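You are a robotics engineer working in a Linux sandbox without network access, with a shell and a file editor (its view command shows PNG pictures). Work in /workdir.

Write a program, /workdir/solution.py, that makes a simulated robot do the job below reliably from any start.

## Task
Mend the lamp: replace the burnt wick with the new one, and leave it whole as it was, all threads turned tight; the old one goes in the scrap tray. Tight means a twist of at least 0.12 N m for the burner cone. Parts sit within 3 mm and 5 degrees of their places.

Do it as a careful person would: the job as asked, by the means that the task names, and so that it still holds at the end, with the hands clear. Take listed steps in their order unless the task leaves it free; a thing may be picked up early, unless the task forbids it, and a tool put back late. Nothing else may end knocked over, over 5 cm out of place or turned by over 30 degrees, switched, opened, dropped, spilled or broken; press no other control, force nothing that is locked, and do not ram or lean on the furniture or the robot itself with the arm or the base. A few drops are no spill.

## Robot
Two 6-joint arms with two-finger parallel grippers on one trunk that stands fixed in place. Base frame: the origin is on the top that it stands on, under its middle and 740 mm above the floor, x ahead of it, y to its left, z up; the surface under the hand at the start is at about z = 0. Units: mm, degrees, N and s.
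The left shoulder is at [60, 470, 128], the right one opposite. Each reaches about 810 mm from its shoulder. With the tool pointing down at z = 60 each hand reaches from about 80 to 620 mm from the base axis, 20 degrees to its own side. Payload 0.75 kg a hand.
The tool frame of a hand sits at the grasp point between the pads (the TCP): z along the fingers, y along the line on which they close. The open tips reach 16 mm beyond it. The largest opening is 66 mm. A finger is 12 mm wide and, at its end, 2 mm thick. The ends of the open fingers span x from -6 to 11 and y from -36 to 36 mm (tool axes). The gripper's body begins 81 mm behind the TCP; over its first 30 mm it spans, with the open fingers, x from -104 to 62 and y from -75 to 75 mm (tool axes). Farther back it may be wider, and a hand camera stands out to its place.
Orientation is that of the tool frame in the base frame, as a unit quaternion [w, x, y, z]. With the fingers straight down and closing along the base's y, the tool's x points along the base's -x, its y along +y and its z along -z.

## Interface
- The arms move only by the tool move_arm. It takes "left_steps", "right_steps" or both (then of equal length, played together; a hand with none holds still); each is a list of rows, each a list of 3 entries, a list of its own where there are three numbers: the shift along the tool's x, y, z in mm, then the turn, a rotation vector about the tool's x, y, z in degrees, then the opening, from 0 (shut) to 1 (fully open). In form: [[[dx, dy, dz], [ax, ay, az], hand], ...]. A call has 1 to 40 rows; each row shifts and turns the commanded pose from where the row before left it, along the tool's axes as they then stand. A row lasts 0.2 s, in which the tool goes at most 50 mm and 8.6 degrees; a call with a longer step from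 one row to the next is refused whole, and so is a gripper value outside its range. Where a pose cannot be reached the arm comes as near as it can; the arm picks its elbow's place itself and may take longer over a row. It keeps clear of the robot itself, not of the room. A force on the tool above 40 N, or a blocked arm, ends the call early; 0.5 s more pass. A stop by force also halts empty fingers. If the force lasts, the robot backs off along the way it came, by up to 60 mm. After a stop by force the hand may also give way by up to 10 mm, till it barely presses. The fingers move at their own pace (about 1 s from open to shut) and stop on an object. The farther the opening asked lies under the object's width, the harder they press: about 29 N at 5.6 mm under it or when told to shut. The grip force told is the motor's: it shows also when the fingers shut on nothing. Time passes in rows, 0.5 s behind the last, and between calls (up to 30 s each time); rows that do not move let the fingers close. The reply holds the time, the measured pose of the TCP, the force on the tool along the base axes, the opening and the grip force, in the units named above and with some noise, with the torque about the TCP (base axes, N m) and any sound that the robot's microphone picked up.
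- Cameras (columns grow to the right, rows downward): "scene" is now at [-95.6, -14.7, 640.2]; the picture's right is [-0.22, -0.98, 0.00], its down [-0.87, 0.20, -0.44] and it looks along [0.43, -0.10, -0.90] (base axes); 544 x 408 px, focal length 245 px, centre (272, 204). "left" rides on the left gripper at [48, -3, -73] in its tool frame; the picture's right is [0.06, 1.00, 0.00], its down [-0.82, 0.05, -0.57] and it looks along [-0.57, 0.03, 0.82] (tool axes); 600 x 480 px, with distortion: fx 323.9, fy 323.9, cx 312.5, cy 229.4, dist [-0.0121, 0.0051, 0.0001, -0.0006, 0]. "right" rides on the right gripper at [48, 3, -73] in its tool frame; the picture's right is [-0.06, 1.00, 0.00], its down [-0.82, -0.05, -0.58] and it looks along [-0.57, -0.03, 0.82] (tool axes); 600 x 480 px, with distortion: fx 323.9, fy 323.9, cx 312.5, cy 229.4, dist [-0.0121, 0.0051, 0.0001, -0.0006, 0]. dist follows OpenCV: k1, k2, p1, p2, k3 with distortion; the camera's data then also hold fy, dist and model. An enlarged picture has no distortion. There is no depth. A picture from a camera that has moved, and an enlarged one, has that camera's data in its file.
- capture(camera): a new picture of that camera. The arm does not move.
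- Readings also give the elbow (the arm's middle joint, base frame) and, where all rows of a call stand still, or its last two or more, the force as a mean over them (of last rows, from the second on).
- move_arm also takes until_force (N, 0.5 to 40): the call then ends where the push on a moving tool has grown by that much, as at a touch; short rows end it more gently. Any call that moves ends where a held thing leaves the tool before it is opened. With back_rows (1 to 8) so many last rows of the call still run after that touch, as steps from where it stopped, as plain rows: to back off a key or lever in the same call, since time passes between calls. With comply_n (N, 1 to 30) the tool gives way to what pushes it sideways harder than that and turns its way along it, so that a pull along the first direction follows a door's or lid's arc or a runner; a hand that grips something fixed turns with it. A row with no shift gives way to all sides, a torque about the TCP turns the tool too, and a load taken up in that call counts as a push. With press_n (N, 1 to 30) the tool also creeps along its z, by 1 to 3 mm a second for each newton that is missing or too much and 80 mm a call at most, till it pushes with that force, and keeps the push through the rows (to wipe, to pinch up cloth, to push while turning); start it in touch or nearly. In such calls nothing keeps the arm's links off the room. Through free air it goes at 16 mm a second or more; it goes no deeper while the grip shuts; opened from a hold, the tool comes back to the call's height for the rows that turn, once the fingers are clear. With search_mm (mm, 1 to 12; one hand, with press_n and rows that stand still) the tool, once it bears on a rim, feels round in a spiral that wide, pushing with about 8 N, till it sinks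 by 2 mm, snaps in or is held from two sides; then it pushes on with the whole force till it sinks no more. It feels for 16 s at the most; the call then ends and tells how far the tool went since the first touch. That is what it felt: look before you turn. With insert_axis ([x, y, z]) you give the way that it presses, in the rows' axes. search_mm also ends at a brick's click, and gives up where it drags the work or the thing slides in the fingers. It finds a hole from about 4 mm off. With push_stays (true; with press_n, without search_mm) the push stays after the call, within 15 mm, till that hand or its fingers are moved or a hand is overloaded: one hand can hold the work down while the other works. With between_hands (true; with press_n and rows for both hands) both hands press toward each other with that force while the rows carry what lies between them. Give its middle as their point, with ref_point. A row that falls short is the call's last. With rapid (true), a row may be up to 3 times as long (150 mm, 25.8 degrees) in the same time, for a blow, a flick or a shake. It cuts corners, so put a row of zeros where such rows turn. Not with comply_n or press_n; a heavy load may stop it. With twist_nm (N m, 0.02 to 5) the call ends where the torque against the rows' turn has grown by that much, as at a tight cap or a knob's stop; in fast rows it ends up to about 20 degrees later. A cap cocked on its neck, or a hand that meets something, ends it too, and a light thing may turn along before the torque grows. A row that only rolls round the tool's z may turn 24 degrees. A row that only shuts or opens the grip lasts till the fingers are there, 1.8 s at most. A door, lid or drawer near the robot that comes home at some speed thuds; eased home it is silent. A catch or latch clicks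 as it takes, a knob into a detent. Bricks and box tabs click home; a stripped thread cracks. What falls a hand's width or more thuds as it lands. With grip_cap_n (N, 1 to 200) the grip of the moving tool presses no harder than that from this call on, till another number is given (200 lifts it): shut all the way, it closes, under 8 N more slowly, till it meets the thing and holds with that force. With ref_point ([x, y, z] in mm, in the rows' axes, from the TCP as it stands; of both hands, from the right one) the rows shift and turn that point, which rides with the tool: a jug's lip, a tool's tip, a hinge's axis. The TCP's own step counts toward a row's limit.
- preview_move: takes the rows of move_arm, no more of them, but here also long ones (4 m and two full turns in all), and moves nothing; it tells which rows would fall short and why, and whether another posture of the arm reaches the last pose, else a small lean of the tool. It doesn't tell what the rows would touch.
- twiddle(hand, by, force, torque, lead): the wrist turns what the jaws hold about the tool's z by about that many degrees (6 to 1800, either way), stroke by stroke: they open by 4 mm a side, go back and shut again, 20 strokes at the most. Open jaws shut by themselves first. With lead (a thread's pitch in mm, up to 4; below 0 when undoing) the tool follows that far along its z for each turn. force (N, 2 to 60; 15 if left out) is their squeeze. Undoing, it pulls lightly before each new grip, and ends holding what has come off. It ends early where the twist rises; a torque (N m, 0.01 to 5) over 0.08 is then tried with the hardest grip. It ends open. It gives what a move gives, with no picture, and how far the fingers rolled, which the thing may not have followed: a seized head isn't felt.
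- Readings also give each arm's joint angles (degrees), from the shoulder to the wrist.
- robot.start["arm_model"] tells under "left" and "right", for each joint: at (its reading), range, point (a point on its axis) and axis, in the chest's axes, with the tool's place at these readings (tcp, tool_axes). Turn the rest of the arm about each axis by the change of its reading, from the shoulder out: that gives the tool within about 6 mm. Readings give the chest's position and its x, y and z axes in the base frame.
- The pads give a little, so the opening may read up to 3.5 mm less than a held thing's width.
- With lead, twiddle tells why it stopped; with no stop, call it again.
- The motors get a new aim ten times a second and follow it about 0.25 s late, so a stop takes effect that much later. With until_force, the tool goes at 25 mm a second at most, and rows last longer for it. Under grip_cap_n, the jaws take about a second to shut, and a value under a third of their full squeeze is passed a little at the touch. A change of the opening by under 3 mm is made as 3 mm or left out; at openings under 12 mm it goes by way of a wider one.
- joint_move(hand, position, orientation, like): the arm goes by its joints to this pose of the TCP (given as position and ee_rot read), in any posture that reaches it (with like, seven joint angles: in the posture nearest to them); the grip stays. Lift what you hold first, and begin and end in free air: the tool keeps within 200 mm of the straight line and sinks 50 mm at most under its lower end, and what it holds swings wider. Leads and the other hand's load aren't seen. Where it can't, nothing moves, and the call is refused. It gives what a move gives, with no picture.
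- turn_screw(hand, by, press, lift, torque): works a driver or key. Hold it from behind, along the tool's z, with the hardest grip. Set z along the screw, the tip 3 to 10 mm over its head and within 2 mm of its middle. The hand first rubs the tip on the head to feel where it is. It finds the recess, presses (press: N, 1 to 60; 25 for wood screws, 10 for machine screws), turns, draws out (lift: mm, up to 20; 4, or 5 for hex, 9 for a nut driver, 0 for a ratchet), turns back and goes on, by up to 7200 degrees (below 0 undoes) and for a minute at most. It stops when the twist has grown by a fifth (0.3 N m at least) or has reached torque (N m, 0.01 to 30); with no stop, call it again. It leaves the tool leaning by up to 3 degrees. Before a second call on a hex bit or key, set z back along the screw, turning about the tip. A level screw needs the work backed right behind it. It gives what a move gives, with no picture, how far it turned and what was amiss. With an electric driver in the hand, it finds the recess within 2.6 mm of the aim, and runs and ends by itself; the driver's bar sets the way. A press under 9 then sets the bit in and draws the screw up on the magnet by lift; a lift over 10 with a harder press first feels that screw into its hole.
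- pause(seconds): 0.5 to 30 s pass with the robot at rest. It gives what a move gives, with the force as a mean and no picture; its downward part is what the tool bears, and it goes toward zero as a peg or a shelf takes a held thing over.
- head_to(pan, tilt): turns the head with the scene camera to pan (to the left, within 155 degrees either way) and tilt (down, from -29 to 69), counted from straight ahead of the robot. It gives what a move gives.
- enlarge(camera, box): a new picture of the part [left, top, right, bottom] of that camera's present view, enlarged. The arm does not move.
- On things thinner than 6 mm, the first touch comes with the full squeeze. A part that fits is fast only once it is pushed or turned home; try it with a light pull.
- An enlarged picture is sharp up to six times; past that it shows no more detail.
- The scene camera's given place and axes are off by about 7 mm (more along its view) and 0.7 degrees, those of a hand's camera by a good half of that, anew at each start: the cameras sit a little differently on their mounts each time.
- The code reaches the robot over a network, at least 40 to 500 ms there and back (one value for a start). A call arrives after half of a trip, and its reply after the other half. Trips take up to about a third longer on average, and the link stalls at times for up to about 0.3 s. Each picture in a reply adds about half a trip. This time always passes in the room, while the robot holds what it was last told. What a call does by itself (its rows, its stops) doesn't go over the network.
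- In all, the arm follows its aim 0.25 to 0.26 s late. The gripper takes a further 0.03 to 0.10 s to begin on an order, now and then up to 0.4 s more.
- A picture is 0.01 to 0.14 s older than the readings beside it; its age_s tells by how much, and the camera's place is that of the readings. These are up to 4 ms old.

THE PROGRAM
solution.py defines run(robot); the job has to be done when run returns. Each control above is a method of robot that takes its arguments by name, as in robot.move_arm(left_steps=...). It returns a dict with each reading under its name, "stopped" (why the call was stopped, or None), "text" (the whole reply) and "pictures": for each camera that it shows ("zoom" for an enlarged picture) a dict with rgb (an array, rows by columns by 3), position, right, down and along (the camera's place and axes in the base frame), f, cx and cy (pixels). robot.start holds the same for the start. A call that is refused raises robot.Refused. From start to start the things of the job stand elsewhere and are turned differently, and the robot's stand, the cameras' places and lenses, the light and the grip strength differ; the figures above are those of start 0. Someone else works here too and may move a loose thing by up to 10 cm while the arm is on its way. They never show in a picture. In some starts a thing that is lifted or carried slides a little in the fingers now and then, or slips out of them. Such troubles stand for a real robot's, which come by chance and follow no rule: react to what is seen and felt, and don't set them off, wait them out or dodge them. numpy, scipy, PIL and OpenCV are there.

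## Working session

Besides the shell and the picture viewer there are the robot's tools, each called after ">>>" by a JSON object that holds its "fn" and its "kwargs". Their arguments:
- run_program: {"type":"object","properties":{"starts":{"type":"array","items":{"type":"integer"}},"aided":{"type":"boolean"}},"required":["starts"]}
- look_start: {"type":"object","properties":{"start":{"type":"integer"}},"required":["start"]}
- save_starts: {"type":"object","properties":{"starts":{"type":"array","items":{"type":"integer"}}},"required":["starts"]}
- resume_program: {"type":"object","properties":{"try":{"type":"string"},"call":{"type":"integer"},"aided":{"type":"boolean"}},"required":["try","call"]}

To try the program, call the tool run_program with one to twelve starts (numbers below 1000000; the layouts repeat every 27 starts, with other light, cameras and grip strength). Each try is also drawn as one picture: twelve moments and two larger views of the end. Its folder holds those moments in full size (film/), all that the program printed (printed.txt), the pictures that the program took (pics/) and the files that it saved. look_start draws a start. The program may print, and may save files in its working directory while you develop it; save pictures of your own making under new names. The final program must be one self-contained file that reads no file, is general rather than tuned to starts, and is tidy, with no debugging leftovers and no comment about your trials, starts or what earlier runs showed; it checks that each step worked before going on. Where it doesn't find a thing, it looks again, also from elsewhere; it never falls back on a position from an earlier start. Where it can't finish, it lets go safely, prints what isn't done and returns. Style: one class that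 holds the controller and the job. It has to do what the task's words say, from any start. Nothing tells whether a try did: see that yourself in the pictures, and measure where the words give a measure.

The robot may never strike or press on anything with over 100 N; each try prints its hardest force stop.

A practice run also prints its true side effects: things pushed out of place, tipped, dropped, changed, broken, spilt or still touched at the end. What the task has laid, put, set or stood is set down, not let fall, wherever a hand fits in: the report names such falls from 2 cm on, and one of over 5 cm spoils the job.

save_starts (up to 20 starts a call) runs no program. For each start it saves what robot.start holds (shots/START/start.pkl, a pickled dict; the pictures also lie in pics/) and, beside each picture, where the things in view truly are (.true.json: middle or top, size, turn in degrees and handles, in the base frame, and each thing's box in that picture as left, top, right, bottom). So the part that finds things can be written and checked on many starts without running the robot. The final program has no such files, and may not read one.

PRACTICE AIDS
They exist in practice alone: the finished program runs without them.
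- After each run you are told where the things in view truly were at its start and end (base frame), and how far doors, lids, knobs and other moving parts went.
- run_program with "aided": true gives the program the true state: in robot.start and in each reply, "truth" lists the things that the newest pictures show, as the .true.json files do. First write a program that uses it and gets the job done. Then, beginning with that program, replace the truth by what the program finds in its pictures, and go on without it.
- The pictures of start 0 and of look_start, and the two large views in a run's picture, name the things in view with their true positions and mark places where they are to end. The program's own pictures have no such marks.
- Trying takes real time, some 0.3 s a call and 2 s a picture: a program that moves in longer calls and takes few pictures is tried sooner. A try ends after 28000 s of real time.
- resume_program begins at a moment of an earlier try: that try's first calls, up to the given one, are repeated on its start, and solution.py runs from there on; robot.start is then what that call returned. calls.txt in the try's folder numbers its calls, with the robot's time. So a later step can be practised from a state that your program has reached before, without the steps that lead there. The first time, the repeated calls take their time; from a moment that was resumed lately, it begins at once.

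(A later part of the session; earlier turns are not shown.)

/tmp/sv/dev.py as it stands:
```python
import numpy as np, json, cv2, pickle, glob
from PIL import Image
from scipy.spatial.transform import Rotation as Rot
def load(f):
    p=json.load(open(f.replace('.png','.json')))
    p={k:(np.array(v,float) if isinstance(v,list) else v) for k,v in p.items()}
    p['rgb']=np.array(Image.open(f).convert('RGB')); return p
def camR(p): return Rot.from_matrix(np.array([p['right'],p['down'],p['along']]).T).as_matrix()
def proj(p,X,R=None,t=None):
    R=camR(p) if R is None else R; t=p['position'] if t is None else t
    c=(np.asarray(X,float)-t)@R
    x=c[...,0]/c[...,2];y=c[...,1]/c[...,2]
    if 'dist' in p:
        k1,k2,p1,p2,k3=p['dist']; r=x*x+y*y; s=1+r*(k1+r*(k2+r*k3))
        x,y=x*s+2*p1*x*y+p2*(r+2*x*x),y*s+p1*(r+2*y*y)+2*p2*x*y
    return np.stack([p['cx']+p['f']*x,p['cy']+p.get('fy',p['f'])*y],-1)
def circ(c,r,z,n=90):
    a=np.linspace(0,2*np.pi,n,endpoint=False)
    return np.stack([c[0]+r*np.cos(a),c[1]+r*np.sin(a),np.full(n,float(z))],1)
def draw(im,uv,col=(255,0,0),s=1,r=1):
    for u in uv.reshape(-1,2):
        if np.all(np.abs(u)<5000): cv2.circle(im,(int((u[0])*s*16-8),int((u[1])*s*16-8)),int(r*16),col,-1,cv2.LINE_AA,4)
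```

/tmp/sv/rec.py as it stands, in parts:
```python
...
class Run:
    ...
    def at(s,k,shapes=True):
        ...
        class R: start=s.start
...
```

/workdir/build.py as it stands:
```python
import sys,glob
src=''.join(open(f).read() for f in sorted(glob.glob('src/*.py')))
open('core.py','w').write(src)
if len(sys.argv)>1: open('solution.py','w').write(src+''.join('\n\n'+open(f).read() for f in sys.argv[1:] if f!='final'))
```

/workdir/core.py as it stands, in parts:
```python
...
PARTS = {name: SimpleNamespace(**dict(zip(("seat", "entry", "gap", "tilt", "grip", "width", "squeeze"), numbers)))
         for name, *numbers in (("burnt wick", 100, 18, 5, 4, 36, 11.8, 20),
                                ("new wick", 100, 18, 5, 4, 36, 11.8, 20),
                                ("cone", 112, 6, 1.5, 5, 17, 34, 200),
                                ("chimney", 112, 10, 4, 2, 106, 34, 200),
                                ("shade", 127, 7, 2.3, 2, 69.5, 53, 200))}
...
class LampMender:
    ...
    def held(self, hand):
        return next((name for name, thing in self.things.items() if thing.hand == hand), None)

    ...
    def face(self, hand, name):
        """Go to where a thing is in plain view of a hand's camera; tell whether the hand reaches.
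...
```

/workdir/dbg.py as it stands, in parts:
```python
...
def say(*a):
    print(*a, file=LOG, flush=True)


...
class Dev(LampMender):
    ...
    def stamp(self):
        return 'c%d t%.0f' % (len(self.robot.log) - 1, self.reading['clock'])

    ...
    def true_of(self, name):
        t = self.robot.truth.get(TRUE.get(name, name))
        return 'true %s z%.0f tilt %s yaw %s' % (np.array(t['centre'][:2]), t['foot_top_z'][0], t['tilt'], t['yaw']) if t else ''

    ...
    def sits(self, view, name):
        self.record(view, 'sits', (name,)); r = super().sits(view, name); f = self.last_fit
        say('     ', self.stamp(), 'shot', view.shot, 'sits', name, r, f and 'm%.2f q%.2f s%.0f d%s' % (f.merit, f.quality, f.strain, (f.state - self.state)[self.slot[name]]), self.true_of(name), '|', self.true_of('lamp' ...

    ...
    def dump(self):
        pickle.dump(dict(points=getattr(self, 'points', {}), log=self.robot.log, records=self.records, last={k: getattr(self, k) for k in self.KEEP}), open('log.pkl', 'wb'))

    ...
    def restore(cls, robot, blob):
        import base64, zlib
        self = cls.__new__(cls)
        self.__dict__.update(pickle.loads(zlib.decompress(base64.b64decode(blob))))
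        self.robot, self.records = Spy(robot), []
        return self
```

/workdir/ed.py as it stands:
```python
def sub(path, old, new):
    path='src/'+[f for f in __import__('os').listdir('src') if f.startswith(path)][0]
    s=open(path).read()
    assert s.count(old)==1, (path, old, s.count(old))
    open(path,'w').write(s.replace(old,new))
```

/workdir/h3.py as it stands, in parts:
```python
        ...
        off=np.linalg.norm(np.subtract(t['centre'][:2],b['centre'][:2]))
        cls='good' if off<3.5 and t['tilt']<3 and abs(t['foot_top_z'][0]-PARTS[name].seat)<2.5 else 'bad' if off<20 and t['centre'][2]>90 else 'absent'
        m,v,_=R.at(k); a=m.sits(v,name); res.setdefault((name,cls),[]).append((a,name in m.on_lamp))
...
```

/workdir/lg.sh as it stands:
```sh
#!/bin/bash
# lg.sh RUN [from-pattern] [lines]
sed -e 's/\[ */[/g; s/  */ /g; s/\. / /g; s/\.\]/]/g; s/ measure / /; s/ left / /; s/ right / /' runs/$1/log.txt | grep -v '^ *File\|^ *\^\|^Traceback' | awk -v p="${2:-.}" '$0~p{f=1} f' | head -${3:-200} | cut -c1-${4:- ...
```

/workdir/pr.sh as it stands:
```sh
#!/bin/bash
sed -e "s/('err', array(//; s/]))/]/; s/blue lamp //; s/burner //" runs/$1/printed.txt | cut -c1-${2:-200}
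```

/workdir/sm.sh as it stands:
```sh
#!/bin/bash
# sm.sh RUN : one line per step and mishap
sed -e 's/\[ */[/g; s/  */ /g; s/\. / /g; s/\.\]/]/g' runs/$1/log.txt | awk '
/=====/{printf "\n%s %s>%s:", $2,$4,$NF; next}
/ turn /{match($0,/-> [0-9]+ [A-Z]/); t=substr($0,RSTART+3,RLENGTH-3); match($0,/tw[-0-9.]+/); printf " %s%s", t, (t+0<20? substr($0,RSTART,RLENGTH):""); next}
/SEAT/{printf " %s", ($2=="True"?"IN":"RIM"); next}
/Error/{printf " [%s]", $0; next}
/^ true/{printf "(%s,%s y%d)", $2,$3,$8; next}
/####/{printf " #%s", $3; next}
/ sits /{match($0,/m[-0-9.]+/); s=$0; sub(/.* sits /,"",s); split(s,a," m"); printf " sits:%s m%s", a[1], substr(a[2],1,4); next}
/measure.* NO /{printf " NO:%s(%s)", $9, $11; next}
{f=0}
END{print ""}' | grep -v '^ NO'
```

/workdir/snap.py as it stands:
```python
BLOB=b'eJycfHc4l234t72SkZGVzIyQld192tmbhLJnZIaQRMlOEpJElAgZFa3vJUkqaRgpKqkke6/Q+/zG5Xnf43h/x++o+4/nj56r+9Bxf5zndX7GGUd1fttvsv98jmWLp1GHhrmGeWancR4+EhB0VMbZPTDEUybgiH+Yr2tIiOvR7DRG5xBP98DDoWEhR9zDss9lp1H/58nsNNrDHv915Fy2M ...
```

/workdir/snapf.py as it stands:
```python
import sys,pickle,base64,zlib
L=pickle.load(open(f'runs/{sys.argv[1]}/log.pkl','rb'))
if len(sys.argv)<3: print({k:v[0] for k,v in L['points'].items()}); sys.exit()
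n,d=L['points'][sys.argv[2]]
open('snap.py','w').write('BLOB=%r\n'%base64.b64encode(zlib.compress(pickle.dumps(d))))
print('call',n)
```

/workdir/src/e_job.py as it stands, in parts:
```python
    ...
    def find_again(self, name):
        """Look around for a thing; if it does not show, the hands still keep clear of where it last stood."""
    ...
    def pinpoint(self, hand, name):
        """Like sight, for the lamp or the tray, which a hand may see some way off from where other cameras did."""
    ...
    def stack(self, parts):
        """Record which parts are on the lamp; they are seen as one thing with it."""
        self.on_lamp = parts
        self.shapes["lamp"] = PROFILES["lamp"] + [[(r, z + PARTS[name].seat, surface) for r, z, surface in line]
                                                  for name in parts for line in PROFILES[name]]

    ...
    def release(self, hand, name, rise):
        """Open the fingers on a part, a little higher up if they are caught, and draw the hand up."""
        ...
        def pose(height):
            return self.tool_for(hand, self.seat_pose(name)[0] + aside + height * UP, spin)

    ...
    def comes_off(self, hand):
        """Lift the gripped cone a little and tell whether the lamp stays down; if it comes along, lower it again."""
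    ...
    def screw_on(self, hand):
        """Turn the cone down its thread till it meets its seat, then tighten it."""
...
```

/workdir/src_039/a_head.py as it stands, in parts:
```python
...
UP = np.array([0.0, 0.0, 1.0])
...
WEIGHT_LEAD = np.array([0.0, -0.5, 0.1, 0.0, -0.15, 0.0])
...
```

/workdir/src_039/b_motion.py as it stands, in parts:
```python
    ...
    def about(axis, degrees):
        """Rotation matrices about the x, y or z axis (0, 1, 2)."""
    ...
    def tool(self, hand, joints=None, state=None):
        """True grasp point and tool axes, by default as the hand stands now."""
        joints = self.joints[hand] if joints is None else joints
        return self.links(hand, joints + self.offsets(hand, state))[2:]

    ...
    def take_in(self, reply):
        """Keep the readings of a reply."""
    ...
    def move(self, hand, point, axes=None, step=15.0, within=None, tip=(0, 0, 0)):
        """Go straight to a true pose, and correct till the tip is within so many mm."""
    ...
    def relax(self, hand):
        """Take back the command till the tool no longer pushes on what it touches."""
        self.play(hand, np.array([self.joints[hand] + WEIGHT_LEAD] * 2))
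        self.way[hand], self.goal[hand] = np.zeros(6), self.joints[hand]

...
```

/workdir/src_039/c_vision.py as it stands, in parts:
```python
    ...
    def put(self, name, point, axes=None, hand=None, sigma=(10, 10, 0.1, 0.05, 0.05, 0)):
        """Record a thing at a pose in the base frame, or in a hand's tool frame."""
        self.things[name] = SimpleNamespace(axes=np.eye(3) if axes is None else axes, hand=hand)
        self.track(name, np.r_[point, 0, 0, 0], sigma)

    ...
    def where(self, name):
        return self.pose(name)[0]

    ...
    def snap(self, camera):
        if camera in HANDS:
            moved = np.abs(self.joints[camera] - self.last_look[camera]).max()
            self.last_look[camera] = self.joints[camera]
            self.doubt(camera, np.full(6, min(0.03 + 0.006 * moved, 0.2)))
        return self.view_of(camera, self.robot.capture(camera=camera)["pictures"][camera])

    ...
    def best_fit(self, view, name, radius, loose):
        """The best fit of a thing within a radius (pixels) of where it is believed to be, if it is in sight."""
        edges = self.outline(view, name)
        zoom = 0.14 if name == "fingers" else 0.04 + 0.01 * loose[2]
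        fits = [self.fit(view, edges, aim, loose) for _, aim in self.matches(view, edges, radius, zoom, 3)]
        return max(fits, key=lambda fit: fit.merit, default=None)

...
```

```bash
cd /workdir && python3 snapf.py 039_start249 && python3 snapf.py 039_start249 seated_cone && sed -n 280,286p runs/039_start249/calls.txt | cut -c1-150 && cat > exp_l.py <<'E'
def run(robot):
    m = Dev.restore(robot, BLOB)
    m.take_in(robot.start)
    hand = m.lamp_hand
    m.command[hand] = m.joints[hand] + WEIGHT_LEAD
    m.way[hand], m.goal[hand] = np.zeros(6), m.joints[hand]
    try:
        for k in range(3):
            z = m.tool(hand)[0][2]
            rise = m.rise
            r = m.comes_off(hand)
            f = m.last_fit
            print('comes_off', r, 'm%.2f' % f.merit, m.pose('lamp', f.state)[0], m.true_of('lamp'), '|', m.true_of('cone'))
            if r: break
        m.screw_on(hand)
        m.release(hand, 'cone', 40)
        print('sits', m.sits(m.snap(hand), 'cone'), m.true_of('lamp'), '|', m.true_of('cone'))
    except Exception as e:
        say(traceback.format_exc()); print('FAILED', m.stamp(), repr(e))
    finally:
        m.dump()
E
python3 build.py dbg.py snap.py exp_l.py
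```

```text
{'shade>table': 14, 'chimney>table': 44, 'cone>table': 73, 'burntwick>tray': 161, 'newwick>lamp': 198, 'seat_newwick': 216, 'seated_newwick': 243, 'cone>lamp': 248, 'seat_cone': 285, 'seated_cone': 283}
call 283
280 489.9 s move_arm
281 490.9 s move_arm
282 492.1 s move_arm
283 494.9 s move_arm
284 497.4 s move_arm
285 497.6 s capture
286 500.3 s move_arm
```

>>> {"fn": "resume_program", "kwargs": {"try": "039_start249", "call": 282, "aided": true}}

```text
start 249: the program ran to its end; ended at 635 s after 77 calls; force stops 0; side effects: none; picture: runs/040_start249/film.png
truly, at the start (base frame, mm): blue lamp base middle [258.0, -47.0, 67.0], turned -20.0 degrees; new wick middle [138.0, 126.0, 26.0], turned 43.0 degrees; glass chimney middle [258.0, -47.0, 175.0], turned -20.0 degrees; lamp shade middle [258.0, -47.0, 165.0], turned -20.0 degrees; scrap tray top [217.0, -242.0, 4.0], turned -102.0 degrees; leaflet middle [450.0, 367.0, 133.0], turned -97.0 degrees; scrap tray middle [217.0, -242.0, 11.0], turned -102.0 degrees
truly, at the end (base frame, mm): blue lamp base middle [260.0, -48.0, 67.0], turned -23.0 degrees; new wick middle [260.0, -49.0, 126.0], turned 64.0 degrees; glass chimney middle [376.0, -137.0, 63.0], turned -39.0 degrees; lamp shade middle [379.0, -276.0, 38.0], turned -60.0 degrees; burner cone middle [260.0, -48.0, 128.0], turned 171.0 degrees; burnt wick middle [212.0, -240.0, 12.0], turned -135.0 degrees; scrap tray top [217.0, -242.0, 4.0], turned -102.0 degrees; scrap tray middle [217.0, -242.0, 11.0], turned -102.0 degrees; leaflet middle [450.0, 367.0, 133.0], turned -97.0 degrees
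comes_off False m0.57 [261.1 -50.5  11.6] true [260. -47.] z0 tilt 0 yaw -21.0 | true [260. -47.] z116 tilt 0 yaw 168.0
comes_off False m0.25 [263.  -48.9  14.1] true [259. -48.] z1 tilt 0 yaw -21.0 | true [259. -48.] z117 tilt 0 yaw 168.0
comes_off False m0.59 [263.  -49.9  13.3] true [260. -46.] z4 tilt 1 yaw -21.0 | true [259. -46.] z121 tilt 1 yaw 167.0
sits True true [260. -48.] z0 tilt 0 yaw -23.0 | true [260. -48.] z112 tilt 0 yaw 171.0
```

```bash
cd /workdir && ./lg.sh 040_start249 . 16 170; cat > an14.py <<'E'
from rec import *
import sys,re,os
out=[]
for d in sorted(glob.glob('runs/03[1-9]_start*')):
    if not os.path.exists(d+'/log.pkl') or not os.path.exists(d+'/log.txt'): continue
    try: R=Run(d[5:])
    except Exception as e: continue
    recs=R.recs
    for k,r in enumerate(recs):
        if r['what']=='snap' and r['camera']!='scene' and 'cone' in r['self']['on_lamp'] and 'chimney' not in r['self']['on_lamp'] and (k+1==len(recs) or recs[k+1]['shot']!=r['shot']) and 25<r['self']['reading'][r['camera']+'_grip_width']<36:
            m,v,r=R.at(k)
            f=m.best_fit(v,'lamp',35,(3,3,12,0,0,0))
            print(d[5:],'m%.2f z%.1f'%(f.merit,m.pose('lamp',f.state)[0][2]),'tool z %.1f'%m.tool(r['camera'])[0][2],end=' | ',flush=True)
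E
timeout 500 python3 an14.py 2>&1 | tr '|' '\n' | awk '{print $2,$3,$6}' | sort -t z -k2 -g | awk '{printf "%s %s %s; ",$1,$2,$3}' | cut -c1-2500
```

```text
 c1 t494 move*1 tcp [260.8 -50.6 154.8] err [-2.5 -0.5 -6.6] F [-3.5, -7.5, -12.8] Tz 0.02 w 31.9 q [65 21 75 0 84 -146]
 c3 t497 move*1 tcp [263.1 -49.2 143.8] err [-0.1 0.9 0.4] F [5.8, 12.5, -1.7] Tz 0.02 w 31.9 q [65 21 77 0 81 -146]
 relax: F [5.8, 12.5, -1.7] Tz 0.02 moved [0.1 -0 0 ]
 c5 t500 move*1 tcp [262.6 -49.1 159.1] err [-0.7 0.1 -2.7] F [-3.6, -5.8, -14.2] Tz 0.03 w 31.9 q [65 21 74 0 84 -146]
 c7 t503 move*1 tcp [262.8 -49.4 144.6] err [-0.4 -0.2 0.8] F [2.5, 5.9, -0.4] Tz -0.03 w 31.9 q [65 21 77 0 81 -146]
 relax: F [2.5, 5.9, -0.4] Tz -0.03 moved [-0 -0.1 -0.3]
 c9 t506 move*1 tcp [262.8 -50 156.5] err [-0.1 -0.5 -5.8] F [-1.0, -2.3, -14.5] Tz -0.07 w 31.9 q [65 21 75 0 83 -146]
 c11 t509 move*1 tcp [263 -48.6 148 ] err [0.2 0.9 3.7] F [7.8, 15.5, -2.5] Tz 0.04 w 31.9 q [65 21 76 0 81 -146]
 relax: F [7.8, 15.5, -2.5] Tz 0.04 moved [-0.2 0.5 0.1]
 relax: F [6.2, 9.9, -3.4] Tz 0.06 moved [-0.1 -0.1 -0.2]
 c15 t515 move*1 tcp [262.3 -48.3 184.5] err [-0.6 -0.1 6.1] F [-1.8, -1.8, -7.5] Tz -0.02 w 49.9 q [65 20 71 0 86 -146]
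 c18 t518 shot 4 rec 4 lamp ok m0.64 q0.64 s0 [264.2 -47 0 ] d[2.4 2.2 -0 ] true [260 -45] z0 tilt 0 yaw -22.0
 c20 t522 move*1 tcp [264.9 -46 175.7] err [0.7 1 1.2] F [-4.0, -8.6, -1.3] Tz -0.04 w 55.9 q [65 22 69 0 88 -150]
 c25 t528 move*5 tcp [264.2 -47.7 148.8] err [-0 -0.7 -0.8] F [2.0, 4.7, -5.6] Tz 0.02 w 55.9 q [64 23 73 1 84 -150]
 relax: F [2.0, 4.7, -5.6] Tz 0.02 moved [0.5 0.9 0.2]
 c27 t531 squeeze 32.6 tcp [263.7 -47.5 149.2] F [1.7, 3.4, -0.1] Tz -0.05 w 32.4 q [64 23 73 1 84 -150]
  ; m0.62 z-1.8 153.6; m0.61 z-1.5 151.4; m0.59 z-1.3 153.1; m0.60 z-1.3 153.5; m0.61 z-1.0 152.2; m0.62 z-0.9 152.9; m0.62 z-0.8 153.2; m0.62 z-0.8 156.1; m0.63 z-0.8 151.1; m0.53 z-0.7 153.5; m0.59 z-0.7 151.8; m0.59 z-0.7 153.9; m0.62 z-0.7 152.7; m0.65 z-0.7 156.1; m0.58 z-0.6 151.3; m0.60 z-0.6 153.9; m0.61 z-0.6 154.6; m0.65 z-0.6 155.5; m0.55 z-0.5 150.3; m0.61 z-0.5 150.7; m0.62 z-0.5 156.5; m0.58 z-0.4 155.6; m0.59 z-0.4 158.9; m0.62 z-0.4 151.2; m0.64 z-0.4 152.8; m0.61 z-0.3 154.5; m0.63 z-0.2 152.7; m0.66 z-0.2 153.6; m0.63 z-0.1 155.3; m0.66 z-0.1 153.3; m0.63 z0.0 152.0; m0.66 z-0.0 153.1; m0.61 z0.1 155.9; m0.65 z0.1 152.8; m0.66 z0.1 156.7; m0.58 z0.3 156.1; m0.63 z0.3 153.6; m0.59 z0.6 156.3; m0.66 z0.7 159.9; m0.61 z0.8 155.4; m0.64 z0.8 151.9; m0.58 z1.9 151.3; 
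```

```bash
cd /workdir && python3 - <<'E'
from ed import sub
sub('e','''        self.move(hand, point, axes, step=3)
        self.relax(hand)
        return False
''','''        self.move(hand, point - 2 * UP, axes, step=3)
        self.relax(hand)
        return False
''')
E
python3 build.py; cat > an15.py <<'E'
from rec import *
import sys,os
from multiprocessing import Pool
def one(a):
    name,k=a
    R=Run(name); out=[]
    rng=np.random.default_rng(k)
    for off in (0,25):
        m,v,r=R.at(k)
        m.stack(['new wick','cone','chimney','shade']); m.things.pop('shade',None)
        p=m.where('lamp')
        if off: m.put('lamp',p+m.about(2,rng.uniform(0,360))@(off,0,0),sigma=(8,8,.1,.05,.05,0))
        m.snap=lambda h:v
        best=m.best_fit(v,'lamp',24,(15,15,0,0,0,0))
        try: m.pinpoint(r['camera'],'lamp'); out.append('m%.2f d%s'%(best.merit,(m.where('lamp')-p)[:2].round(1)))
        except LookupError: out.append('m%.2f FAIL'%best.merit)
    t=r['truth'].get('lamp shade')
    return name,k,out,t and (t['tilt'],t['foot_top_z'][0])
jobs=[]
for d in sorted(glob.glob('runs/039_start*')):
    R=Run(d[5:])
    jobs+=[(d[5:],k) for k,r in enumerate(R.recs) if r['what']=='sits' and r['args']==('shade',) and 'chimney' in r['self']['on_lamp'] and 'new wick' in r['self']['on_lamp']]
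with Pool(4) as p:
    for o in p.map(one,jobs): print(*o)
E
timeout 550 python3 an15.py 2>&1 | tail -20
```

```text
039_start0 156 ['m0.29 d[ 1.2 -1.7]', 'm0.22 FAIL'] (0, 0.0)
039_start0 184 ['m0.25 FAIL', 'm0.22 FAIL'] (6, 124.0)
039_start0 219 ['m0.44 d[0.1 0.1]', 'm0.44 d[-1.5 -1.1]'] (0, 127.0)
039_start18 163 ['m0.49 d[ 0.3 -0.6]', 'm0.48 d[ 0.8 -1.8]'] (0, 127.0)
039_start20 173 ['m0.25 FAIL', 'm0.26 FAIL'] (6, 123.0)
039_start227 192 ['m0.45 d[-0.  1.]', 'm0.46 d[-2.9 -0.5]'] (0, 127.0)
039_start248 169 ['m0.53 d[ 0.1 -0.7]', 'm0.51 d[ 0.4 -1.4]'] (0, 127.0)
039_start250 163 ['m0.33 d[ 0.1 -1.4]', 'm0.34 d[-0.3 -1.2]'] (6, 126.0)
039_start250 191 ['m0.47 d[ 0.  -0.5]', 'm0.46 d[2.3 1. ]'] (0, 127.0)
039_start4 189 ['m0.31 d[-0.5 -2. ]', 'm0.32 d[-0.8  1.4]'] (4, 127.0)
039_start4 217 ['m0.38 d[-0.2 -0.6]', 'm0.36 d[-1.9 -2.5]'] (0, 127.0)
```

```bash
cd /workdir && grep -H "^The " runs/0[23]*/printed.txt | grep -v "is mended" | sed 's/runs\///; s/\/printed.txt//' | awk -F: '{c[$2]++; r[$2]=r[$2]" "$1} END{for(k in c) print c[k], k, substr(r[k],1,200)}' | sort -rn | cut -c1-260
```

```text
22 The lamp or something else has stopped the left hand  028_start18 028_start18 028_start18 028_start18 032_start19 032_start19 032_start19 032_start19 032_start19 032_start19 032_start19 032_start19 032_start19 032_start19 032_start19 032_start19 032_sta
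20 The chimney has slipped out of the fingers  021_start1 023_start3 024_start17 024_start18 026_start69 026_start69 032_start0 032_start2 032_start3 032_start5 032_start7 033_start216 033_start227 033_start227 035_start228 035_start238 037_start
18 The cone has slipped out of the fingers  027_start74 028_start11 028_start15 028_start17 028_start25 028_start5 031_start17 032_start0 032_start14 032_start14 032_start17 032_start19 032_start2 032_start21 032_start25 032_start7 032_start9 
17 The shade has slipped out of the fingers  025_start35 027_start54 028_start74 029_start109 029_start110 032_start17 035_start229 036_start110 037_start245 037_start246 039_start0 039_start0 039_start18 039_start20 039_start227 039_start250 0
13 The burnt wick has been missed by the fingers  032_start23 032_start23 032_start23 032_start23 032_start23 032_start23 032_start23 032_start23 032_start23 032_start23 032_start23 032_start23 032_start23
12 The tray is not where it was  024_start14 024_start14 025_start41 025_start41 025_start41 025_start41 025_start41 025_start41 025_start41 025_start41 025_start41 025_start41
10 The new wick has slipped out of the fingers  028_start18 028_start2 028_start23 028_start25 028_start7 028_start74 028_start9 032_start3 032_start5 032_start9
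9 The cone is not where it was  028_start5 029_start105 031_start17 032_start17 032_start7 033_start217 035_start239 036_start229 037_start243
7 The lamp is not where it was  025_start41 027_start74 036_start238 039_start20 039_start20 039_start20 039_start249
7 The burnt wick has slipped out of the fingers  028_start11 028_start15 028_start17 028_start26 028_start5 032_start21 032_start23
6 The lamp or something else has stopped the right hand  027_start74 027_start74 027_start74 027_start74 027_start74 027_start74
5 The shade is not where it was  023_start12 025_start13 025_start38 026_start74 037_start246
5 The chimney is not where it was  025_start23 033_start227 037_start249 037_start249 037_start249
4 The shade does not sit as it should  039_start0 039_start20 039_start250 039_start4
4 The cone has been missed by the fingers  029_start104 036_start238 036_start238 036_start238
2 The new wick is not where it was  028_start26 028_start9
2 The new wick does not sit as it should  035_start229 036_start229
2 The chimney seems to be where no hand can get at it  037_start249 037_start249
1 The cone does not get tight  027_start74
1 The chimney has been missed by the fingers  037_start249
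```

```bash
cd /workdir && python3 - <<'E'
from ed import sub
sub('e','''        if name in ("lamp", "tray"):
            self.find_again(name)
        if name == "lamp" or name in self.on_lamp:
            if self.face(self.lamp_hand, "lamp"):
                self.pinpoint(self.lamp_hand, "lamp")
        elif name in PARTS:
''','''        if name in ("lamp", "tray"):
            self.find_again(name)
            if name == "lamp" and self.held(self.lamp_hand) and self.face(self.lamp_hand, "lamp"):
                self.pinpoint(self.lamp_hand, "lamp")
        elif name not in self.on_lamp:
''')
sub('e','''        """Take a part to the table, the tray or the lamp, by way of the table if it must change hands."""
''','''        """Take a part to the table, the tray or the lamp, by way of the table if it must change hands.

        The same mishap twice with a part on the lamp may mean that the lamp is not where it seems to be.
        """
''')
sub('e','''                missing.append(mishap.args[0])
                mishaps.append(mishap.args)
                if mishaps.count(mishap.args) == 3:
                    break
''','''                mishaps.append(mishap.args)
                thing, times = mishap.args[0], mishaps.count(mishap.args)
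                missing.append("lamp" if thing in self.on_lamp and times > 1 else thing)
                if times == 3:
                    break
''')
E
python3 build.py dbg.py exp_e.py; awk 'length>120' core.py; (timeout 570 python3 fake.py $(seq 0 26) 2>&1 | tail -30 | cut -c1-120)
```

```text
Trouble: the cone does not come off its thread
Not done: cone to the table, burnt wick to the tray, new wick to the lamp, cone to the lamp, chimney to the lamp, shade 
17 ok 2s sim 580s 255 calls |sha L0.0/0 l0.5 l0.5 @320,140 |chi L0.0/0 l0.9 l0.9 @220,320 |con L0.0/0
Trouble: the cone does not come off its thread
Not done: cone to the table, burnt wick to the tray, new wick to the lamp, cone to the lamp, chimney to the lamp, shade 
18 ok 1s sim 586s 258 calls |sha L0.8/10 l2.3 l2.3 @380,20 |chi L0.1/0 l3.7 l3.7 @120,280 |con L0.0/0
Trouble: the cone does not come off its thread
Not done: cone to the table, burnt wick to the tray, new wick to the lamp, cone to the lamp, chimney to the lamp, shade 
19 ok 1s sim 585s 258 calls |sha L0.0/0 l0.6 l0.6 @320,120 |chi L0.0/0 l0.9 l0.9 @180,280 |con L0.0/0
Trouble: the cone does not come off its thread
Not done: cone to the table, burnt wick to the tray, new wick to the lamp, cone to the lamp, chimney to the lamp, shade 
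20 ok 2s sim 581s 257 calls |sha R1.5/20 r0.6 r0.6 @300,-140 |chi R1.0/10 r1.0 r1.0 @340,-280 |con R0.1/0
Trouble: the cone does not come off its thread
Not done: cone to the table, burnt wick to the tray, new wick to the lamp, cone to the lamp, chimney to the lamp, shade 
21 ok 1s sim 576s 252 calls |sha L0.0/0 l0.6 l0.6 @320,140 |chi L0.0/0 l3.3 l3.3 @160,300 |con L0.0/0
Trouble: the cone does not come off its thread
Not done: cone to the table, burnt wick to the tray, new wick to the lamp, cone to the lamp, chimney to the lamp, shade 
22 ok 1s sim 579s 254 calls |sha L0.0/0 l1.1 l1.1 @340,80 |chi L0.0/0 l1.1 l1.1 @180,300 |con L0.0/0
Trouble: the cone does not come off its thread
Not done: cone to the table, burnt wick to the tray, new wick to the lamp, cone to the lamp, chimney to the lamp, shade 
23 ok 2s sim 587s 256 calls |sha L0.7/10 l2.8 l2.8 @140,260 |chi L0.0/0 l1.3 l1.3 @380,120 |con L0.0/0
Trouble: the cone does not come off its thread
Not done: cone to the table, burnt wick to the tray, new wick to the lamp, cone to the lamp, chimney to the lamp, shade 
24 ok 2s sim 578s 254 calls |sha L0.0/0 l2.4 l2.4 @200,60 |chi L0.0/0 l2.7 l2.7 @140,280 |con L0.0/0
Trouble: the cone does not come off its thread
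Not done: cone to the table, burnt wick to the tray, new wick to the lamp, cone to the lamp, chimney to the lamp, shade 
25 ok 1s sim 576s 252 calls |sha L0.0/0 l0.5 l0.5 @280,80 |chi L0.0/0 l2.8 l2.8 @240,340 |con L0.0/0
Trouble: the cone does not come off its thread
Not done: cone to the table, burnt wick to the tray, new wick to the lamp, cone to the lamp, chimney to the lamp, shade 
26 ok 2s sim 590s 259 calls |sha L0.8/10 l1.0 l1.0 @360,80 |chi L0.1/0 l0.6 l0.6 @220,240 |con L0.0/0
```

```bash
cd /workdir && grep -n "best_fit" fake.py | cut -c1-160; sed -i 's/^\( *\)def best_fit(\(.*\)$/\1def comes_off(self, hand): self.rise(hand, 18, step=5); return True\n\1def best_fit(\2/' fake.py; (timeout 570 python3 fake.py $(seq 0 26) 2>&1 | grep -c "is mended")
```

```text
26:    def best_fit(s,*a): return None
27
```

>>> {"fn": "run_program", "kwargs": {"starts": [20,238,249,5,12,23], "aided": true}}

```text
start 20: the program ran to its end; ended at 1095 s after 582 calls; force stops 0; side effects: none; picture: runs/041_start20/film.png
truly, at the start (base frame, mm): blue lamp base middle [188.0, -4.0, 67.0], turned -59.0 degrees; new wick middle [173.0, 135.0, 26.0], turned -91.0 degrees; glass chimney middle [188.0, -4.0, 175.0], turned -59.0 degrees; lamp shade middle [188.0, -4.0, 165.0], turned -59.0 degrees; scrap tray top [122.0, -192.0, 4.0], turned -82.0 degrees; scrap tray middle [122.0, -192.0, 11.0], turned -82.0 degrees
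truly, at the end (base frame, mm): blue lamp base middle [187.0, -10.0, 67.0], turned -64.0 degrees; new wick middle [187.0, -10.0, 126.0], turned -113.0 degrees; glass chimney middle [186.0, -10.0, 175.0], turned -54.0 degrees; lamp shade middle [185.0, -9.0, 165.0], turned -45.0 degrees; burnt wick middle [124.0, -194.0, 12.0], turned 83.0 degrees; scrap tray top [122.0, -192.0, 4.0], turned -82.0 degrees; leaflet middle [331.0, 515.0, 133.0], turned -87.0 degrees; scrap tray middle [122.0, -192.0, 11.0], turned -82.0 degrees
DROP shade table
The shade has slipped out of the fingers
DROP chimney table
DROP burnt wick tray
CROOKED
The shade does not sit as it should
The lamp is mended and the burnt wick is in the tray.
finished c582 t1094

start 238: the program ran to its end; ended at 799 s after 504 calls; force stops 0; side effects: none; picture: runs/041_start238/film.png
truly, at the start (base frame, mm): blue lamp base middle [65.0, 137.0, 67.0], turned -97.0 degrees; new wick middle [211.0, 74.0, 26.0], turned 94.0 degrees; glass chimney middle [65.0, 137.0, 175.0], turned -97.0 degrees; lamp shade middle [65.0, 137.0, 165.0], turned -97.0 degrees; scrap tray top [160.0, -211.0, 4.0], turned 153.0 degrees; leaflet middle [414.0, 407.0, 133.0], turned -109.0 degrees; scrap tray middle [160.0, -211.0, 11.0], turned 153.0 degrees
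truly, at the end (base frame, mm): blue lamp base middle [66.0, 142.0, 67.0], turned -95.0 degrees; glass chimney middle [67.0, 143.0, 175.0], turned -101.0 degrees; lamp shade middle [66.0, 142.0, 165.0], turned -103.0 degrees; burnt wick middle [159.0, -203.0, 12.0], turned 164.0 degrees; scrap tray top [160.0, -211.0, 4.0], turned 153.0 degrees; leaflet middle [414.0, 407.0, 133.0], turned -109.0 degrees; scrap tray middle [160.0, -211.0, 11.0], turned 153.0 degrees
DROP shade table
The shade has slipped out of the fingers
DROP chimney table
DROP burnt wick tray
CROOKED
The shade does not sit as it should
The lamp is mended and the burnt wick is in the tray.
finished c504 t799

start 249: the program ran to its end; ended at 911 s after 510 calls; force stops 0; side effects: none; picture: runs/041_start249/film.png
truly, at the start (base frame, mm): blue lamp base middle [258.0, -47.0, 67.0], turned -20.0 degrees; new wick middle [138.0, 126.0, 26.0], turned 43.0 degrees; glass chimney middle [258.0, -47.0, 175.0], turned -20.0 degrees; lamp shade middle [258.0, -47.0, 165.0], turned -20.0 degrees; scrap tray top [217.0, -242.0, 4.0], turned -102.0 degrees; leaflet middle [450.0, 367.0, 133.0], turned -97.0 degrees; scrap tray middle [217.0, -242.0, 11.0], turned -102.0 degrees
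truly, at the end (base frame, mm): blue lamp base middle [257.0, -56.0, 67.0], turned -23.0 degrees; new wick middle [257.0, -55.0, 126.0], turned 26.0 degrees; glass chimney middle [256.0, -55.0, 175.0], turned 73.0 degrees; lamp shade middle [256.0, -55.0, 165.0], turned -36.0 degrees; burner cone middle [257.0, -56.0, 128.0], turned 162.0 degrees; burnt wick middle [210.0, -239.0, 12.0], turned -136.0 degrees; scrap tray top [217.0, -242.0, 4.0], turned -102.0 degrees; leaflet middle [450.0, 367.0, 133.0], turned -97.0 degrees; scrap tray middle [217.0, -242.0, 11.0], turned -102.0 degrees
The chimney has slipped out of the fingers
The lamp is mended and the burnt wick is in the tray.
finished c510 t910

start 5: the program ran to its end; ended at 1016 s after 572 calls; force stops 0; side effects: none; picture: runs/041_start5/film.png
truly, at the start (base frame, mm): blue lamp base middle [76.0, 189.0, 67.0], turned -109.0 degrees; new wick middle [263.0, 3.0, 26.0], turned -47.0 degrees; glass chimney middle [76.0, 189.0, 175.0], turned -109.0 degrees; lamp shade middle [76.0, 189.0, 165.0], turned -109.0 degrees; scrap tray top [241.0, -202.0, 4.0], turned -98.0 degrees; leaflet middle [380.0, 457.0, 133.0], turned -85.0 degrees; scrap tray middle [241.0, -202.0, 11.0], turned -98.0 degrees
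truly, at the end (base frame, mm): blue lamp base middle [75.0, 207.0, 67.0], turned -115.0 degrees; glass chimney middle [74.0, 206.0, 175.0], turned -94.0 degrees; lamp shade middle [73.0, 206.0, 165.0], turned -99.0 degrees; burnt wick middle [243.0, -197.0, 12.0], turned -177.0 degrees; scrap tray top [241.0, -202.0, 4.0], turned -98.0 degrees; leaflet middle [380.0, 457.0, 133.0], turned -85.0 degrees; scrap tray middle [241.0, -202.0, 11.0], turned -98.0 degrees
The lamp is mended and the burnt wick is in the tray.
finished c572 t1016

start 12: the program ran to its end; ended at 848 s after 489 calls; force stops 0; side effects: none; picture: runs/041_start12/film.png
truly, at the start (base frame, mm): blue lamp base middle [116.0, 199.0, 67.0], turned -34.0 degrees; new wick middle [271.0, 16.0, 26.0], turned 176.0 degrees; glass chimney middle [116.0, 199.0, 175.0], turned -34.0 degrees; lamp shade middle [116.0, 199.0, 165.0], turned -34.0 degrees; scrap tray top [59.0, -206.0, 4.0], turned -67.0 degrees; leaflet middle [333.0, 273.0, 133.0], turned -93.0 degrees
truly, at the end (base frame, mm): blue lamp base middle [113.0, 201.0, 67.0], turned -35.0 degrees; glass chimney middle [113.0, 202.0, 175.0], turned -37.0 degrees; lamp shade middle [113.0, 201.0, 165.0], turned -41.0 degrees; burnt wick middle [61.0, -188.0, 12.0], turned 7.0 degrees; scrap tray top [59.0, -206.0, 4.0], turned -67.0 degrees; leaflet middle [333.0, 273.0, 133.0], turned -93.0 degrees; scrap tray middle [59.0, -206.0, 11.0], turned -67.0 degrees
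DROP shade table
The shade has slipped out of the fingers
DROP chimney table
DROP burnt wick tray
CROOKED
The shade does not sit as it should
The lamp is mended and the burnt wick is in the tray.
finished c489 t848

start 23: the program ran to its end; ended at 964 s after 527 calls; force stops 0; side effects: none; picture: runs/041_start23/film.png
truly, at the start (base frame, mm): blue lamp base middle [229.0, 91.0, 67.0], turned -35.0 degrees; new wick middle [114.0, 136.0, 26.0], turned -9.0 degrees; glass chimney middle [229.0, 91.0, 175.0], turned -35.0 degrees; lamp shade middle [229.0, 91.0, 165.0], turned -35.0 degrees; burner cone middle [229.0, 91.0, 128.0], turned -35.0 degrees; scrap tray top [245.0, -206.0, 4.0], turned -103.0 degrees; leaflet middle [350.0, 428.0, 133.0], turned -91.0 degrees; scrap tray middle [245.0, -206.0, 11.0], turned -103.0 degrees
truly, at the end (base frame, mm): blue lamp base middle [225.0, 95.0, 67.0], turned -37.0 degrees; glass chimney middle [226.0, 96.0, 175.0], turned -28.0 degrees; lamp shade middle [227.0, 96.0, 165.0], turned -67.0 degrees; burnt wick middle [238.0, -189.0, 12.0], turned 20.0 degrees; scrap tray top [245.0, -206.0, 4.0], turned -103.0 degrees; leaflet middle [350.0, 428.0, 133.0], turned -91.0 degrees; scrap tray middle [245.0, -206.0, 11.0], turned -103.0 degrees
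DROP shade table
The shade has slipped out of the fingers
DROP chimney table
DROP burnt wick tray
CROOKED
The shade does not sit as it should
The lamp is mended and the burnt wick is in the tray.
finished c527 t964
```

```bash
cd /workdir && ./sm.sh 041_start5 | cut -c1-600; grep -o "c[0-9]* t[0-9]* shot.*measure lamp.*true \[[^]]*\]" runs/041_start5/log.txt | sed 's/shot.*true//' | awk '{k=$3 $4 $5 $6; if(k!=p) printf "%s %s%s%s%s; ",$1,$3,$4,$5,$6; p=k}'; for s in 20 238 249 12 23; do echo; ./sm.sh 041_start$s | grep "cone>lamp" | cut -c1-250; done
```

```text
c14 shade>table:
c41 chimney>table:
c69 cone>table: 39 T([77,190] y-108) 40 T([77,190] y-108) 299 T([77,190] y-108) 300 T([76,190] y-108) 132 T([76,190] y-108)
c177 burnt>tray:
c213 new>lamp: IN sits:new wick True m0.45
c254 cone>lamp: RIM IN 280 T([75,201] y-110) 280 T([75,204] y-111)  169 F([74,206] y-112) 9 Ttw0.17([74,206] y-112) 7 Ttw0.18([74,206] y-112) 7 Ttw0.05([74,206] y-112) 7 Ttw0.21([74,206] y-112)  4 Ftw-0.15([75,207] y-115) 8 Ttw0.28([75,207] y-116) sits:cone True m0.52
c435 chimney>lamp: RIM RIM IN sits:chimney True m0.51
c522 shade>lamp: IN sits:shade True m0.69
c14 [76.189.]; c95 [77.190.]; c148 [76.190.]; c320 [76.194.]; c345 [76.195.]; c365 [75.202.]; c383 [75.205.]; c415 [74.206.]; c435 [75.207.]; 
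c288 cone>lamp: IN 280 T([187,-9] y-63) 279 T([187,-10] y-63)  157 F([187,-10] y-63) 8 Ttw0.16([187,-10] y-63) 6 Ttw0.24([187,-10] y-63) 7 Ttw-0.01([187,-10] y-62) 6 Ttw0.24([187,-10] y-62)  6 Ftw-0.19([188,-10] y-61) 8 Ttw0.45([188,-10] y-65) sits:c

c268 cone>lamp: IN 279 T([66,142] y-95) 280 T([66,142] y-95)  164 F([66,142] y-95) 8 Ttw0.18([66,142] y-95) 6 Ttw0.24([66,142] y-95) 6 Ttw0.21([66,142] y-95) 6 Ttw0.28([66,142] y-95) sits:cone True m0.57

c242 cone>lamp: IN 279 T([259,-52] y-24) 279 T([258,-53] y-24)  165 F([258,-55] y-23) 9 Ttw0.14([258,-55] y-23) 6 Ttw0.19([257,-55] y-23) 6 Ttw0.23([257,-55] y-23) 6 Ttw0.36([257,-56] y-23) sits:cone True m0.55

c257 cone>lamp: IN 281 T([114,200] y-35) 279 T([113,201] y-36)  161 F([113,201] y-36) 9 Ttw0.17([113,201] y-36) 7 Ttw0.12([113,201] y-36) 6 Ttw0.26([113,201] y-35) sits:cone True m0.57

c277 cone>lamp: RIM IN 280 T([226,93] y-37) 280 T([225,95] y-37)  170 F([225,95] y-37) 8 Ttw0.25([225,95] y-37) sits:cone True m0.52
```

```bash
cd /workdir && cp -r src src_042 && python3 build.py fin.py && cp solution.py final_042.py && python3 -m pyflakes solution.py; awk 'length>120' solution.py; wc -l solution.py; tail -8 solution.py; grep -n "open(\|pickle\|truth\|say(" solution.py
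```

```text
1555 solution.py
        if undone:
            print("Not done:", ", ".join(f"{name} to the {place}" for name, place in undone))
        else:
            print("The lamp is mended and the burnt wick is in the tray.")


def run(robot):
    LampMender(robot).mend()
python3.13: No module named pyflakes
```

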